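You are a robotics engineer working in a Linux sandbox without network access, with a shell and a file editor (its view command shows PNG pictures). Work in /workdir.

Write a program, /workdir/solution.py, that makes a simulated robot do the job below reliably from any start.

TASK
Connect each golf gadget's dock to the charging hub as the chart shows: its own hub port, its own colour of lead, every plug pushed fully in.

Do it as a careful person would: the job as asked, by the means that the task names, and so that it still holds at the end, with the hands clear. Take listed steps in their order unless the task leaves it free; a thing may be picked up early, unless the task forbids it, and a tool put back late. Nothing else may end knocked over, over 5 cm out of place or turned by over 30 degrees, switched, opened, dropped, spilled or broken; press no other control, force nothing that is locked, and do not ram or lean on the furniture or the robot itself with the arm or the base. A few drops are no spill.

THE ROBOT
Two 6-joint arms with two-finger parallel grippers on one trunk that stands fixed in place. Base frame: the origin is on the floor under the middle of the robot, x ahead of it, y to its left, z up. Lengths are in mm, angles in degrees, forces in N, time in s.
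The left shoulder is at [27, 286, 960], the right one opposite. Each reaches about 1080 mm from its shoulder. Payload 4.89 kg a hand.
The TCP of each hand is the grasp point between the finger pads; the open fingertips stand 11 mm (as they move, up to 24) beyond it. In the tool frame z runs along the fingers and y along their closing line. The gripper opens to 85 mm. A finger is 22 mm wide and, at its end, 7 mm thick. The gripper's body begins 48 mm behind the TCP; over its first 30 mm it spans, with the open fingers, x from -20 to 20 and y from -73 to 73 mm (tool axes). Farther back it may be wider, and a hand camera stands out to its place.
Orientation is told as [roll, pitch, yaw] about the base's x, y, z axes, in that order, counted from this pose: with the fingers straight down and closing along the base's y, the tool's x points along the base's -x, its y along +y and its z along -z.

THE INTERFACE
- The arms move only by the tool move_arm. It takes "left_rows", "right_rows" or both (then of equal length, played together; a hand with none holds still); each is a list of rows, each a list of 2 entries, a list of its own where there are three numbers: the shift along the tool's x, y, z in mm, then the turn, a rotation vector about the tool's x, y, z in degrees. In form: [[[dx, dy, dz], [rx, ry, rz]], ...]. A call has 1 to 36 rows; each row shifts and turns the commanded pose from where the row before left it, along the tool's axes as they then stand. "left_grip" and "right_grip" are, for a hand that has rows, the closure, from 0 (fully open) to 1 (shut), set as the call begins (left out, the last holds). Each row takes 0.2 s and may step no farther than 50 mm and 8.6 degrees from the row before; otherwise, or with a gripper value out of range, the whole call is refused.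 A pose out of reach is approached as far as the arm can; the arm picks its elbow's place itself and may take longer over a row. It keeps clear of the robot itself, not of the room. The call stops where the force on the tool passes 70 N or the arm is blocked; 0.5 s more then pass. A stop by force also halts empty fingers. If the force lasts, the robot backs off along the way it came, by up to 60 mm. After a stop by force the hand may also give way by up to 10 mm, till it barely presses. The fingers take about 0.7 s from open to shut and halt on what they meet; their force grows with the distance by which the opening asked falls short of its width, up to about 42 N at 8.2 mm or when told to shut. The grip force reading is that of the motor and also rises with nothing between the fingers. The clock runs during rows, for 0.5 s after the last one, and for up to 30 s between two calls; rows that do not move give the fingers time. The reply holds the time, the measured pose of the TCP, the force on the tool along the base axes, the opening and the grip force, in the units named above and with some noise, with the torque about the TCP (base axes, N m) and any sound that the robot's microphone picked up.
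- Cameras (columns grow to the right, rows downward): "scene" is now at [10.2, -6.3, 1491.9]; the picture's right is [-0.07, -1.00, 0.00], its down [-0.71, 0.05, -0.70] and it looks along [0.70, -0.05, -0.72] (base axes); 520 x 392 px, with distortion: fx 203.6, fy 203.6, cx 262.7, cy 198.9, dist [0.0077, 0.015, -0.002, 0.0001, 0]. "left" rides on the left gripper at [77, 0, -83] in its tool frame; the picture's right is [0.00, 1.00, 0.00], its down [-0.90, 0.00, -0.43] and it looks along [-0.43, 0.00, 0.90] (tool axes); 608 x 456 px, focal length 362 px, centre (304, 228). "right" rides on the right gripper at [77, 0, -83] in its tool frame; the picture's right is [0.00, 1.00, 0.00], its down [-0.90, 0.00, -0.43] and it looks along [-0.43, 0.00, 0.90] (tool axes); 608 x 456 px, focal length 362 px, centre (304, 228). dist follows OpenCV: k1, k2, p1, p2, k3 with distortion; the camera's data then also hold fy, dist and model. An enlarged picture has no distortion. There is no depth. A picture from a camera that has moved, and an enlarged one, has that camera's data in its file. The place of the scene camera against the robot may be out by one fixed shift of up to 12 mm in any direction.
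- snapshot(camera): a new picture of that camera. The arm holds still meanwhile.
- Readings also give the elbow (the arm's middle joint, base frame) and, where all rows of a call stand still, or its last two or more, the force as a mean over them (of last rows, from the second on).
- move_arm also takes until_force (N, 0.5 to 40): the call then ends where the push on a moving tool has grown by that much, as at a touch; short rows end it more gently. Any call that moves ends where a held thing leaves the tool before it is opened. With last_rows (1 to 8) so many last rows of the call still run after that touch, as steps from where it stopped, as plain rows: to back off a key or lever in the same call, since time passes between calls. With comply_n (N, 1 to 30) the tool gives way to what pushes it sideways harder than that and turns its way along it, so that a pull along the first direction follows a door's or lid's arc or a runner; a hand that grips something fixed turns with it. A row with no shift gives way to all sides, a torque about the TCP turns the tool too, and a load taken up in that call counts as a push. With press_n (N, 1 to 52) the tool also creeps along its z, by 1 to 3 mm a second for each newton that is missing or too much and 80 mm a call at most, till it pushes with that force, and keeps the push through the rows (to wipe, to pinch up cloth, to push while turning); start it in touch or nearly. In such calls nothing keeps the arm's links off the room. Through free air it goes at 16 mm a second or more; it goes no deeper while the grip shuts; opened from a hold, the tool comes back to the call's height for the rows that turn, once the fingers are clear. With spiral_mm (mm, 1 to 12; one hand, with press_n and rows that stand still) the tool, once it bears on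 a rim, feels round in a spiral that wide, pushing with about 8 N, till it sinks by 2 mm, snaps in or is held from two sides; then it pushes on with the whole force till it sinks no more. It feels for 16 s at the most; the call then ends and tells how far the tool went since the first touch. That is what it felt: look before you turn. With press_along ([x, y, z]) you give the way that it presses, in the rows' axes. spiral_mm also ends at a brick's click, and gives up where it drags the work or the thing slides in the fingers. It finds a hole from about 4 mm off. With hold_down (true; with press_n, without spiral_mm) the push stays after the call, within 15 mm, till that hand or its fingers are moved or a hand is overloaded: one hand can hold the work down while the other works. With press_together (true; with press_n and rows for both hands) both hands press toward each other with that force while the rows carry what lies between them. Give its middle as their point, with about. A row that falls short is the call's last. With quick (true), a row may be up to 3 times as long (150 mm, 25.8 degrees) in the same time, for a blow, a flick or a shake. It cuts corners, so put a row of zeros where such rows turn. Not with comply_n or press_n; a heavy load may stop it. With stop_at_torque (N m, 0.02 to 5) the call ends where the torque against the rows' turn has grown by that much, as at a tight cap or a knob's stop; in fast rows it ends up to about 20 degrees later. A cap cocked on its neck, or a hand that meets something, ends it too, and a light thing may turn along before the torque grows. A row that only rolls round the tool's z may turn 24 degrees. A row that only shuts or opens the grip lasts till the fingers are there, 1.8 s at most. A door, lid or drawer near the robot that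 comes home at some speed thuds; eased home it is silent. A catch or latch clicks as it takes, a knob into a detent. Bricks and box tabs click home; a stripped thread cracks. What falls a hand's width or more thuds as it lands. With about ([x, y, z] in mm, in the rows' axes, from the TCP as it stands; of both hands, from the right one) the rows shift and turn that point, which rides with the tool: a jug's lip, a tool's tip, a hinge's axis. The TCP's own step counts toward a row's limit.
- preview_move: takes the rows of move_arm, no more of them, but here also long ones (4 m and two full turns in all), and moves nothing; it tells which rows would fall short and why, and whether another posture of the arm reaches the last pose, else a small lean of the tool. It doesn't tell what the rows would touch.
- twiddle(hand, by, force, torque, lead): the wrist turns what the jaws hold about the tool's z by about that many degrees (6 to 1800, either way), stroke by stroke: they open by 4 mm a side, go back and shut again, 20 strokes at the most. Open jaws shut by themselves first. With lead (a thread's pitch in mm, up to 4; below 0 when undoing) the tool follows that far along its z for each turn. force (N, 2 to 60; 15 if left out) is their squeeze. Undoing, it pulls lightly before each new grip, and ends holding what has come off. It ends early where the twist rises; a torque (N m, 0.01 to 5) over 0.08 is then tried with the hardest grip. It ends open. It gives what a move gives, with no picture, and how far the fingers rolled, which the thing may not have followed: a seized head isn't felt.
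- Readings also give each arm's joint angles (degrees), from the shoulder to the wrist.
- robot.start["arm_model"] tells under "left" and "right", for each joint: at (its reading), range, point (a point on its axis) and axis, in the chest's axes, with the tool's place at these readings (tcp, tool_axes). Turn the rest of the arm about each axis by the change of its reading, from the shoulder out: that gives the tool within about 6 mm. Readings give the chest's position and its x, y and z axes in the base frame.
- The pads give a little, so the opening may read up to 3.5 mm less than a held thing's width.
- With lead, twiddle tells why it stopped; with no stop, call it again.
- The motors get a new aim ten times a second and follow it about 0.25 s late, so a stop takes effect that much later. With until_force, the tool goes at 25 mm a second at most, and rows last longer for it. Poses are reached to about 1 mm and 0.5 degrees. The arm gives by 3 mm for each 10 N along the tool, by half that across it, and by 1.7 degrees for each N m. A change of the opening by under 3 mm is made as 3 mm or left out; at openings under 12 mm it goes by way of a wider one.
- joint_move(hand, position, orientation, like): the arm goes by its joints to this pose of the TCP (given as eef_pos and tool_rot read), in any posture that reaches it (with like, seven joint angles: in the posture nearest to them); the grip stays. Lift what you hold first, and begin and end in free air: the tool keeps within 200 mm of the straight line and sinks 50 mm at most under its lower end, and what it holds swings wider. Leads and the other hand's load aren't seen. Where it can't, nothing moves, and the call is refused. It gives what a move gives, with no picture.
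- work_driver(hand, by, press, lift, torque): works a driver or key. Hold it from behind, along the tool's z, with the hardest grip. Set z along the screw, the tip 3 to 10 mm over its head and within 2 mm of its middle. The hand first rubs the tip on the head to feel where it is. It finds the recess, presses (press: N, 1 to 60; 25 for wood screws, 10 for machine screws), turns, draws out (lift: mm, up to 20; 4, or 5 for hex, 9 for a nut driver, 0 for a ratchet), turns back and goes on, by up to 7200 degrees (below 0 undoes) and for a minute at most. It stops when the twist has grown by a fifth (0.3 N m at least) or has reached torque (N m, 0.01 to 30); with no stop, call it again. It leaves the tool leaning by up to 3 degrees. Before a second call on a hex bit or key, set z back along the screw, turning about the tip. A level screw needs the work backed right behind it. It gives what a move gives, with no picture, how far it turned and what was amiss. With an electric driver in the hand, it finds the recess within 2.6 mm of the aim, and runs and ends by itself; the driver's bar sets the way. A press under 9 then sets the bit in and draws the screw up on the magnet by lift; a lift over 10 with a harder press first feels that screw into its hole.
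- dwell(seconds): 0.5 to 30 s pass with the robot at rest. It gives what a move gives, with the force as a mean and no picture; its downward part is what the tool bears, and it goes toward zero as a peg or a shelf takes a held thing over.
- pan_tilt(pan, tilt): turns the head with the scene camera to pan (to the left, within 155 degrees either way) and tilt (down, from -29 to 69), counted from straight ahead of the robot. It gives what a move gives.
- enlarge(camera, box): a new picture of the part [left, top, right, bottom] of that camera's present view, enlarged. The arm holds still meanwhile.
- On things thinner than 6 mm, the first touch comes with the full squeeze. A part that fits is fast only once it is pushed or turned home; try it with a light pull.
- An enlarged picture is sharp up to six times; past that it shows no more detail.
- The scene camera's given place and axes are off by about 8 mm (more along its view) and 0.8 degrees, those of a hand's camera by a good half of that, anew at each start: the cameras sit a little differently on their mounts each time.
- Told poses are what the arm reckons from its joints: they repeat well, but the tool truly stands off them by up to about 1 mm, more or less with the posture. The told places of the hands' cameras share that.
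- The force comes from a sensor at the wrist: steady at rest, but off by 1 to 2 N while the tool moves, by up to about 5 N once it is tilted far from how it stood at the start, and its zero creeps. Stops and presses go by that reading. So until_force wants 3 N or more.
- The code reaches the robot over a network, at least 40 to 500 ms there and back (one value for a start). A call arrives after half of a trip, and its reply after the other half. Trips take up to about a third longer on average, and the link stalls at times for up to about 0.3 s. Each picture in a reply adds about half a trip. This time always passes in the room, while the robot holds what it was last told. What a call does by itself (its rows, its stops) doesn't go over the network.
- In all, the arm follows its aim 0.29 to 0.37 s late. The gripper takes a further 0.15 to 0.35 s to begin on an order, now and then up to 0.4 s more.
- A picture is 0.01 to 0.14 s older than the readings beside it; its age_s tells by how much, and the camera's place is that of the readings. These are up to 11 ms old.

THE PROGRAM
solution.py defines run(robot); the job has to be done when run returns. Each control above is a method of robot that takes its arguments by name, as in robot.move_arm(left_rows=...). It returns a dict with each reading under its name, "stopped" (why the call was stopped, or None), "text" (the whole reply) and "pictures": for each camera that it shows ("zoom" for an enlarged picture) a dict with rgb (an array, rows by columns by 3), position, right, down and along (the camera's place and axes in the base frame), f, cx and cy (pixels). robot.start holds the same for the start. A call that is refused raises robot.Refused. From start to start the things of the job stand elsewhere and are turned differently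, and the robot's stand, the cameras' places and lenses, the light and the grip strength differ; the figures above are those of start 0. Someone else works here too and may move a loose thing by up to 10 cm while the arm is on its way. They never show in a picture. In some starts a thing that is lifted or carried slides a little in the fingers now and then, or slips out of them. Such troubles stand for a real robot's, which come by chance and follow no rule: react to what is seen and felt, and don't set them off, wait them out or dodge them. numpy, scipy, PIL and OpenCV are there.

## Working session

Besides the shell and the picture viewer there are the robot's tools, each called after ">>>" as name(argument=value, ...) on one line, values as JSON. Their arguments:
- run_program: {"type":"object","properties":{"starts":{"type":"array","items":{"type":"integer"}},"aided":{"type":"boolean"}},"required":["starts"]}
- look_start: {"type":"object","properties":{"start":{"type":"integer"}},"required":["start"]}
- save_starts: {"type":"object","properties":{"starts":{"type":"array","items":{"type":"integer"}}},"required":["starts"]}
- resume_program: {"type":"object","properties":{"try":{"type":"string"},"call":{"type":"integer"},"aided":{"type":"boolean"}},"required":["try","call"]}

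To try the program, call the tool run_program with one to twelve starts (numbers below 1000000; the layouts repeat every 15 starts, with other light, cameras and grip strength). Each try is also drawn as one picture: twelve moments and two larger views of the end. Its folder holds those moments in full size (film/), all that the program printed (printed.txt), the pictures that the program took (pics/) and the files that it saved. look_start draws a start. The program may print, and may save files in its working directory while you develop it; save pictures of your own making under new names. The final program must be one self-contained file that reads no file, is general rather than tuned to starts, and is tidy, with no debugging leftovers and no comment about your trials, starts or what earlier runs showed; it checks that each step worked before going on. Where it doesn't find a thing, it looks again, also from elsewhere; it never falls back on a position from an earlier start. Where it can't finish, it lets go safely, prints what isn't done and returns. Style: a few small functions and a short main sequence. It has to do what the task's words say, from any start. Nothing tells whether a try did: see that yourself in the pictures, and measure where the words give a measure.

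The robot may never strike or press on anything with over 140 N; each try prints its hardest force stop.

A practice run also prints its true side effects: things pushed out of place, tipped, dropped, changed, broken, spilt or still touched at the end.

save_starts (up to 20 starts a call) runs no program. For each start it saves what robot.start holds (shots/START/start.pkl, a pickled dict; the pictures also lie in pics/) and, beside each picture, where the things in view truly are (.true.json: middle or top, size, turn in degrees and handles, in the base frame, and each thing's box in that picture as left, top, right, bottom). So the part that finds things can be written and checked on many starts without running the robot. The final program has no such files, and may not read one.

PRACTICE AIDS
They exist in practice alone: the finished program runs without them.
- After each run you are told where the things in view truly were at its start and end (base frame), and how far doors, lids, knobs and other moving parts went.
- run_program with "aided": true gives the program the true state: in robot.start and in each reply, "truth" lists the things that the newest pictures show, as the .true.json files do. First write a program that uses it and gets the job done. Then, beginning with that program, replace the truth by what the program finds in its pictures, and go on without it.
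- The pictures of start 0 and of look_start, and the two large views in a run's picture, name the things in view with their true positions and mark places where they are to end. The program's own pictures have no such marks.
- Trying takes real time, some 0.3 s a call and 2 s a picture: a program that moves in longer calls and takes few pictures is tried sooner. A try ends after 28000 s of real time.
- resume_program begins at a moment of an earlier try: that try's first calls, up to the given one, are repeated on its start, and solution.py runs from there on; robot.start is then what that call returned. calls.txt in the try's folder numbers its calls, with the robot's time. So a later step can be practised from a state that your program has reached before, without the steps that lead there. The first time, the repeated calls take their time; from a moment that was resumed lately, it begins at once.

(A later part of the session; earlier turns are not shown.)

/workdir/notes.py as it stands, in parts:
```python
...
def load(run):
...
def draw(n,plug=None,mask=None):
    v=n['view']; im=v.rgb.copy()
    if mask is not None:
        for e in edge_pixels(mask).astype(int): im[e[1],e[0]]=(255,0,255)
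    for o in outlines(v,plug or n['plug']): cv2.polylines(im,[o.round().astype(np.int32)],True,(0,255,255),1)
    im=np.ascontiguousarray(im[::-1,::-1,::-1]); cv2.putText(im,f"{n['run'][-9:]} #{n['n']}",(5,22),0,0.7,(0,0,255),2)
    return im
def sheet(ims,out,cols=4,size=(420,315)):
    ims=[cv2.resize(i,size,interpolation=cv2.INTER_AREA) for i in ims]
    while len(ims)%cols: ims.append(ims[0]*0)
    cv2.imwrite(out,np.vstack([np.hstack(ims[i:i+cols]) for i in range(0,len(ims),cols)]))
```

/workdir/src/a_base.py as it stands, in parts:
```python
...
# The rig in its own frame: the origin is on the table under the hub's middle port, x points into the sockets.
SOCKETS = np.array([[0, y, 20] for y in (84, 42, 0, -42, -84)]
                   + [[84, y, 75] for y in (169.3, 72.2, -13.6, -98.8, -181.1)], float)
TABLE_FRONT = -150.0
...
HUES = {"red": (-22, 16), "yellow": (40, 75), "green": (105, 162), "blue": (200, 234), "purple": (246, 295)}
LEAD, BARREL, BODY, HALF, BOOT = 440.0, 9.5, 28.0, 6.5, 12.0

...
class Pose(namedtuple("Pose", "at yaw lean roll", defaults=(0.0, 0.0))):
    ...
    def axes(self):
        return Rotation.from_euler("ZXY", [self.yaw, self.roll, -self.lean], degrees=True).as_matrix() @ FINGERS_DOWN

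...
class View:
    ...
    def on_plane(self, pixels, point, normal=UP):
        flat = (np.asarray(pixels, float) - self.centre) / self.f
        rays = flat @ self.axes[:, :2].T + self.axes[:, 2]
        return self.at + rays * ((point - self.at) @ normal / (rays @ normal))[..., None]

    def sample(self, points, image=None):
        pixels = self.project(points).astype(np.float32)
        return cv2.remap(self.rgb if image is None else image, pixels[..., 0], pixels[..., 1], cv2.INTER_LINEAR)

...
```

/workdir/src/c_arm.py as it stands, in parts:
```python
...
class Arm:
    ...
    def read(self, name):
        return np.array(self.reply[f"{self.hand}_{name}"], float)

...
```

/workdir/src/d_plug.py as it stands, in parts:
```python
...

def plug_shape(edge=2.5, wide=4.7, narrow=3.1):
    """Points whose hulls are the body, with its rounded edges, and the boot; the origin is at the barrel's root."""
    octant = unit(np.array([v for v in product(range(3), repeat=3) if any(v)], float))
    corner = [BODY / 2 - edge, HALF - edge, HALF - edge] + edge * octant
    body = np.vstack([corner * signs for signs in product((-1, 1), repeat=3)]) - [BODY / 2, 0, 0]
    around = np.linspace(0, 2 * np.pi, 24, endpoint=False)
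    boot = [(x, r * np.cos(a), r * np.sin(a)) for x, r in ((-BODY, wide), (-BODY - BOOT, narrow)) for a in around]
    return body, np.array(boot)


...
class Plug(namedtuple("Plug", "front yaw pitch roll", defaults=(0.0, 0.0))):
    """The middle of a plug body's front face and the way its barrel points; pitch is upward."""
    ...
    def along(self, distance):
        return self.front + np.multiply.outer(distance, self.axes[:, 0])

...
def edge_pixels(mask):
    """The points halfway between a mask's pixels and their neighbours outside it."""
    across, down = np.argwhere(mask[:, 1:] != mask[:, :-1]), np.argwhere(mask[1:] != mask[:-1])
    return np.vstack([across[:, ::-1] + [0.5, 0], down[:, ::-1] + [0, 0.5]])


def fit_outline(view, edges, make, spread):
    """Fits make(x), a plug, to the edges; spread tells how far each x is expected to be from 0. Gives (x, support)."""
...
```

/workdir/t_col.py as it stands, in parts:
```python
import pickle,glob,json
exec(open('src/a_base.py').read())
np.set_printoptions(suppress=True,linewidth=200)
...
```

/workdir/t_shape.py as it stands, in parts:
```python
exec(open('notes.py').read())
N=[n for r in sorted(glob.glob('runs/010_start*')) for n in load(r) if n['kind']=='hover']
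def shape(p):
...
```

View /workdir/v/m1.png

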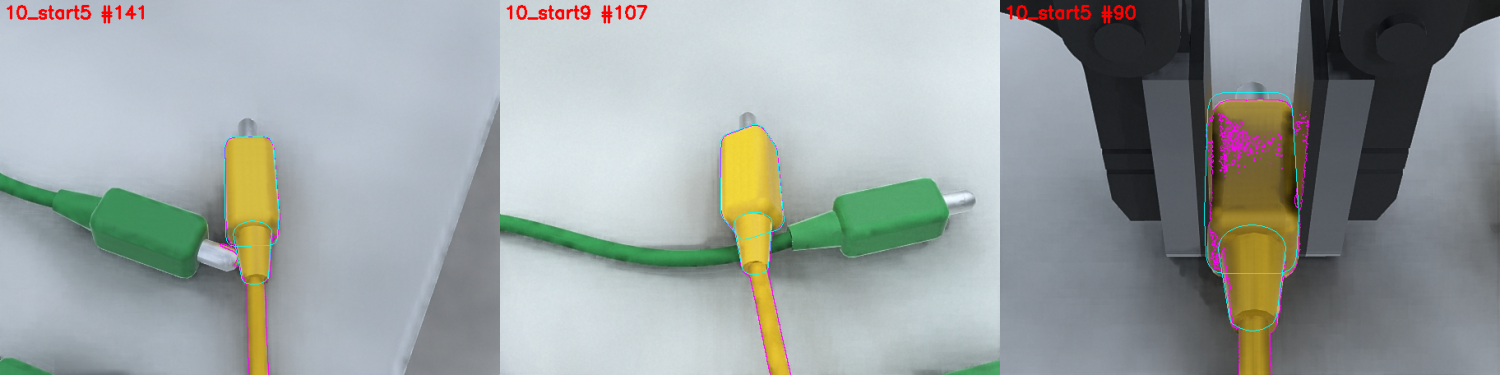

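```bash
cd /workdir && python3 - <<'E'
s=open('src/a_base.py').read()
s=s.replace("[[0, y, 20] for y","[[0, y, 21.3] for y").replace("[[84, y, 75] for y in (169.3, 72.2, -13.6, -98.8, -181.1)]","[[84, y, 76] for y in (169.3, 72.2, -13.6, -98.8, -182.3)]").replace("6.5, 12.0","6.5, 13.0")
open('src/a_base.py','w').write(s)
s=open('src/d_plug.py').read()
s=s.replace("edge=2.5, wide=4.7, narrow=3.1","edge=3.0, wide=4.7, narrow=2.9")
open('src/d_plug.py','w').write(s)
E
cat > t_in.py <<'E'
exec(open('notes.py').read())
ims=[]
for r in sorted(glob.glob('runs/010_start*')):
    N=load(r); cast={}
    for n in N:
        v=n['view']; hand='l' if n['colour'] in('red','blue') else 'r'
        if n['kind']=='hover':
            pale=v.rgb[::4,::4].reshape(-1,3); cast.setdefault(hand,np.median(pale[pale.min(1)>=np.percentile(pale.min(1),70)],axis=0)); continue
        rgb=cv2.GaussianBlur(v.rgb.astype(np.float32),(0,0),1.0)/cast[hand].astype(np.float32)
        h,s_,val=cv2.split(cv2.cvtColor(rgb,cv2.COLOR_RGB2HSV))
        lo,hi=HUES[n['colour']]; inh=(h-lo)%360<hi-lo
        ex=n['plug']; t=min(n['truth'],key=lambda t:np.linalg.norm(ex.middle-t['centre']))
        pts=ex.along(np.arange(-38,-4,1.0))[None]
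        sat=np.median(v.sample(pts,s_)); vv=np.percentile(v.sample(pts,val),80)
        mask=(inh&(s_>0.62*sat)&(val>0.3*vv)).astype(np.uint8)
        E=edge_pixels(mask)
        out=[]
        for mode in (0,1):
            if mode:
                P=(v.on_plane(E,ex.front+3*ex.axes[:,2],ex.axes[:,2])-ex.front)@ex.axes
                E=E[~((abs(P[:,1])>5)&(P[:,0]>-25))]
            def make(x): return Plug(ex.front+ex.axes@x[:3],ex.yaw+x[3],x[4])
            x,sh=fit_outline(v,E,make,np.array([4,1,4,1,6])); p=make(x)
            out+=[(np.array(t['centre'])-p.along(-15.5))@p.axes,round(x[4],1),round(sh,2)]
        print(r[-2:],n['n'],n['colour'][0],round(n['pose'].lean),t['tilt'],round(float(sat),2),*out)
        ims.append(draw(n,p,mask))
sheet(ims[::3][:16],'v/m1.png')
E
python3 t_in.py
```

```text
t0 40 r 10 90 0.69 [-5.42  0.66  4.76] 3.6 0.96 [-3.77  0.63  2.49] 0.9 0.54
t0 47 r 10 90 0.67 [-2.07 -0.21  1.43] -0.1 0.82 [-3.21 -0.01  2.36] -0.2 0.56
t0 66 r 20 90 0.65 [-2.53  0.22  1.46] -0.3 0.85 [-3.56  0.13  2.24] 0.5 0.56
t0 69 r 21 91 0.64 [-2.71  0.28  1.76] 4.4 0.83 [-3.05  0.45  2.13] 4.9 0.61
t2 52 r 10 90 0.69 [-6.07 -0.96  7.55] 7.2 0.85 [-5.49 -0.58  6.77] 6.7 0.51
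t2 59 r 10 89 0.68 [-3.88 -1.83  3.77] 2.0 0.81 [-6.02 -1.9  15.53] 22.3 0.54
t2 78 r 20 90 0.66 [-4.02 -1.75  1.45] -3.1 0.8 [-11.12  -1.82  10.7 ] 9.2 0.5
t2 81 r 21 91 0.67 [-2.22 -1.44  1.44] 1.9 0.84 [-1.8  -1.31  1.11] 1.3 0.61
t2 101 y 10 90 0.69 [ 0.56  0.27 -0.06] -5.6 0.81 [-5.56 -0.07  8.02] 6.5 0.59
t2 107 y 9 89 0.72 [-5.2  -0.56  6.46] 4.7 0.74 [-5.95 -0.59  8.05] 6.9 0.64
t2 125 y 10 89 0.72 [-3.11  0.02  3.38] -0.1 0.77 [-4.35  0.11  5.43] 3.3 0.54
t2 131 y 17 96 0.75 [-0.5   0.88  1.22] 4.7 0.81 [-5.41  0.37  8.63] 15.5 0.6
t2 148 y 10 90 0.71 [-1.07  0.34  2.23] -2.0 0.87 [-3.27  0.32  5.21] 2.8 0.58
t2 154 y 12 92 0.75 [ 0.17 -0.1   0.15] -0.5 0.81 [-3.74  0.33  5.07] 7.3 0.55
t2 177 y 20 89 0.74 [-2.45  0.23  1.91] -2.4 0.81 [-4.6   0.23  3.66] -0.1 0.57
t2 180 y 25 94 0.77 [-2.77 -0.21  2.62] 4.9 0.76 [-6.62 -0.29  6.1 ] 8.8 0.63
t2 201 b 10 90 0.7 [-4.77 -0.25  5.28] 2.5 0.88 [-3.16  0.19  3.93] 2.3 0.55
t2 208 b 10 90 0.69 [-5.29 -1.66  4.4 ] 2.4 0.78 [-4.61 -1.53  5.08] 6.1 0.72
t2 222 b 10 87 0.71 [-4.55 -2.07  2.86] -4.7 0.82 [-2.2  -1.69  0.82] -7.0 0.47
t2 228 b 14 90 0.72 [-3.   -1.17  2.39] -0.4 0.81 [-3.06 -1.13  1.82] -3.0 0.51
t2 247 b 20 90 0.69 [-4.54 -1.32  2.13] -0.7 0.82 [-2.61 -1.04  0.65] -2.6 0.52
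t2 250 b 21 91 0.64 [-0.95 -1.49  0.81] -0.0 0.83 [-1.17 -1.54  0.95] -0.1 0.59
t5 40 r 10 90 0.66 [-4.18  1.28  3.92] 1.3 0.84 [-5.64  1.04  7.15] 7.2 0.67
t5 46 r 10 90 0.65 [-4.84 -0.17  6.08] 7.4 0.69 [-4.28  0.35  4.4 ] 3.5 0.67
t5 67 r 20 90 0.64 [-2.62  0.25  1.11] -1.9 0.85 [-3.3   0.36  1.7 ] -0.9 0.58
t5 70 r 23 92 0.68 [-1.2   0.35 -0.14] 1.6 0.86 [-0.85  0.39 -0.4 ] 1.1 0.6
t5 90 y 10 90 0.75 [-5.23  0.84  5.73] 1.4 0.88 [-7.45  1.23 13.87] 15.0 0.62
t5 96 y 3 83 0.78 [-4.44  1.02  5.26] -1.5 0.92 [-4.39  0.99  5.21] -1.7 0.68
t9 40 r 10 90 0.67 [-2.47  0.87  3.8 ] 1.7 0.82 [-3.97  0.85  5.59] 3.7 0.57
t9 46 r 11 96 0.66 [-0.35  1.49  0.87] 2.2 0.76 [-5.27  1.29 16.81] 29.1 0.42
t9 65 r 20 90 0.65 [-1.39  0.74  1.72] -3.9 0.78 [-2.42  0.93  3.09] -0.5 0.59
t9 68 r 21 90 0.71 [-4.51  1.36  4.22] 4.4 0.83 [-3.66  1.5   3.32] 2.9 0.64
t9 87 y 10 90 0.76 [-5.46  0.3   8.65] 7.5 0.93 [-21.03   0.31  23.51] -9.8 0.54
t9 93 y 10 90 0.76 [-3.17 -0.3   5.6 ] 4.7 0.77 [-4.77 -0.14  9.72] 11.5 0.56
t9 126 y 20 85 0.74 [-2.07 -0.31  2.43] -5.8 0.77 [ 2.49 -0.75 -0.2 ] -8.9 0.5
t9 129 y 29 94 0.75 [-2.11 -0.22  2.4 ] 4.3 0.79 [-4.5  -0.3   4.38] 6.8 0.64
t9 149 b 10 90 0.71 [-5.04  0.39  6.3 ] 2.5 0.84 [-6.26  0.45  9.79] 8.9 0.56
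t9 156 b 11 91 0.69 [-4.47  0.78  5.29] 5.5 0.77 [-3.48  0.87  3.91] 3.6 0.57
t9 175 b 20 88 0.69 [-3.26  0.25  2.3 ] -3.8 0.81 [-4.35  0.28  3.06] -2.9 0.56
t9 178 b 24 92 0.69 [-0.07  0.88  0.69] -0.1 0.77 [-15.01   1.07  14.58] 14.2 0.49
```

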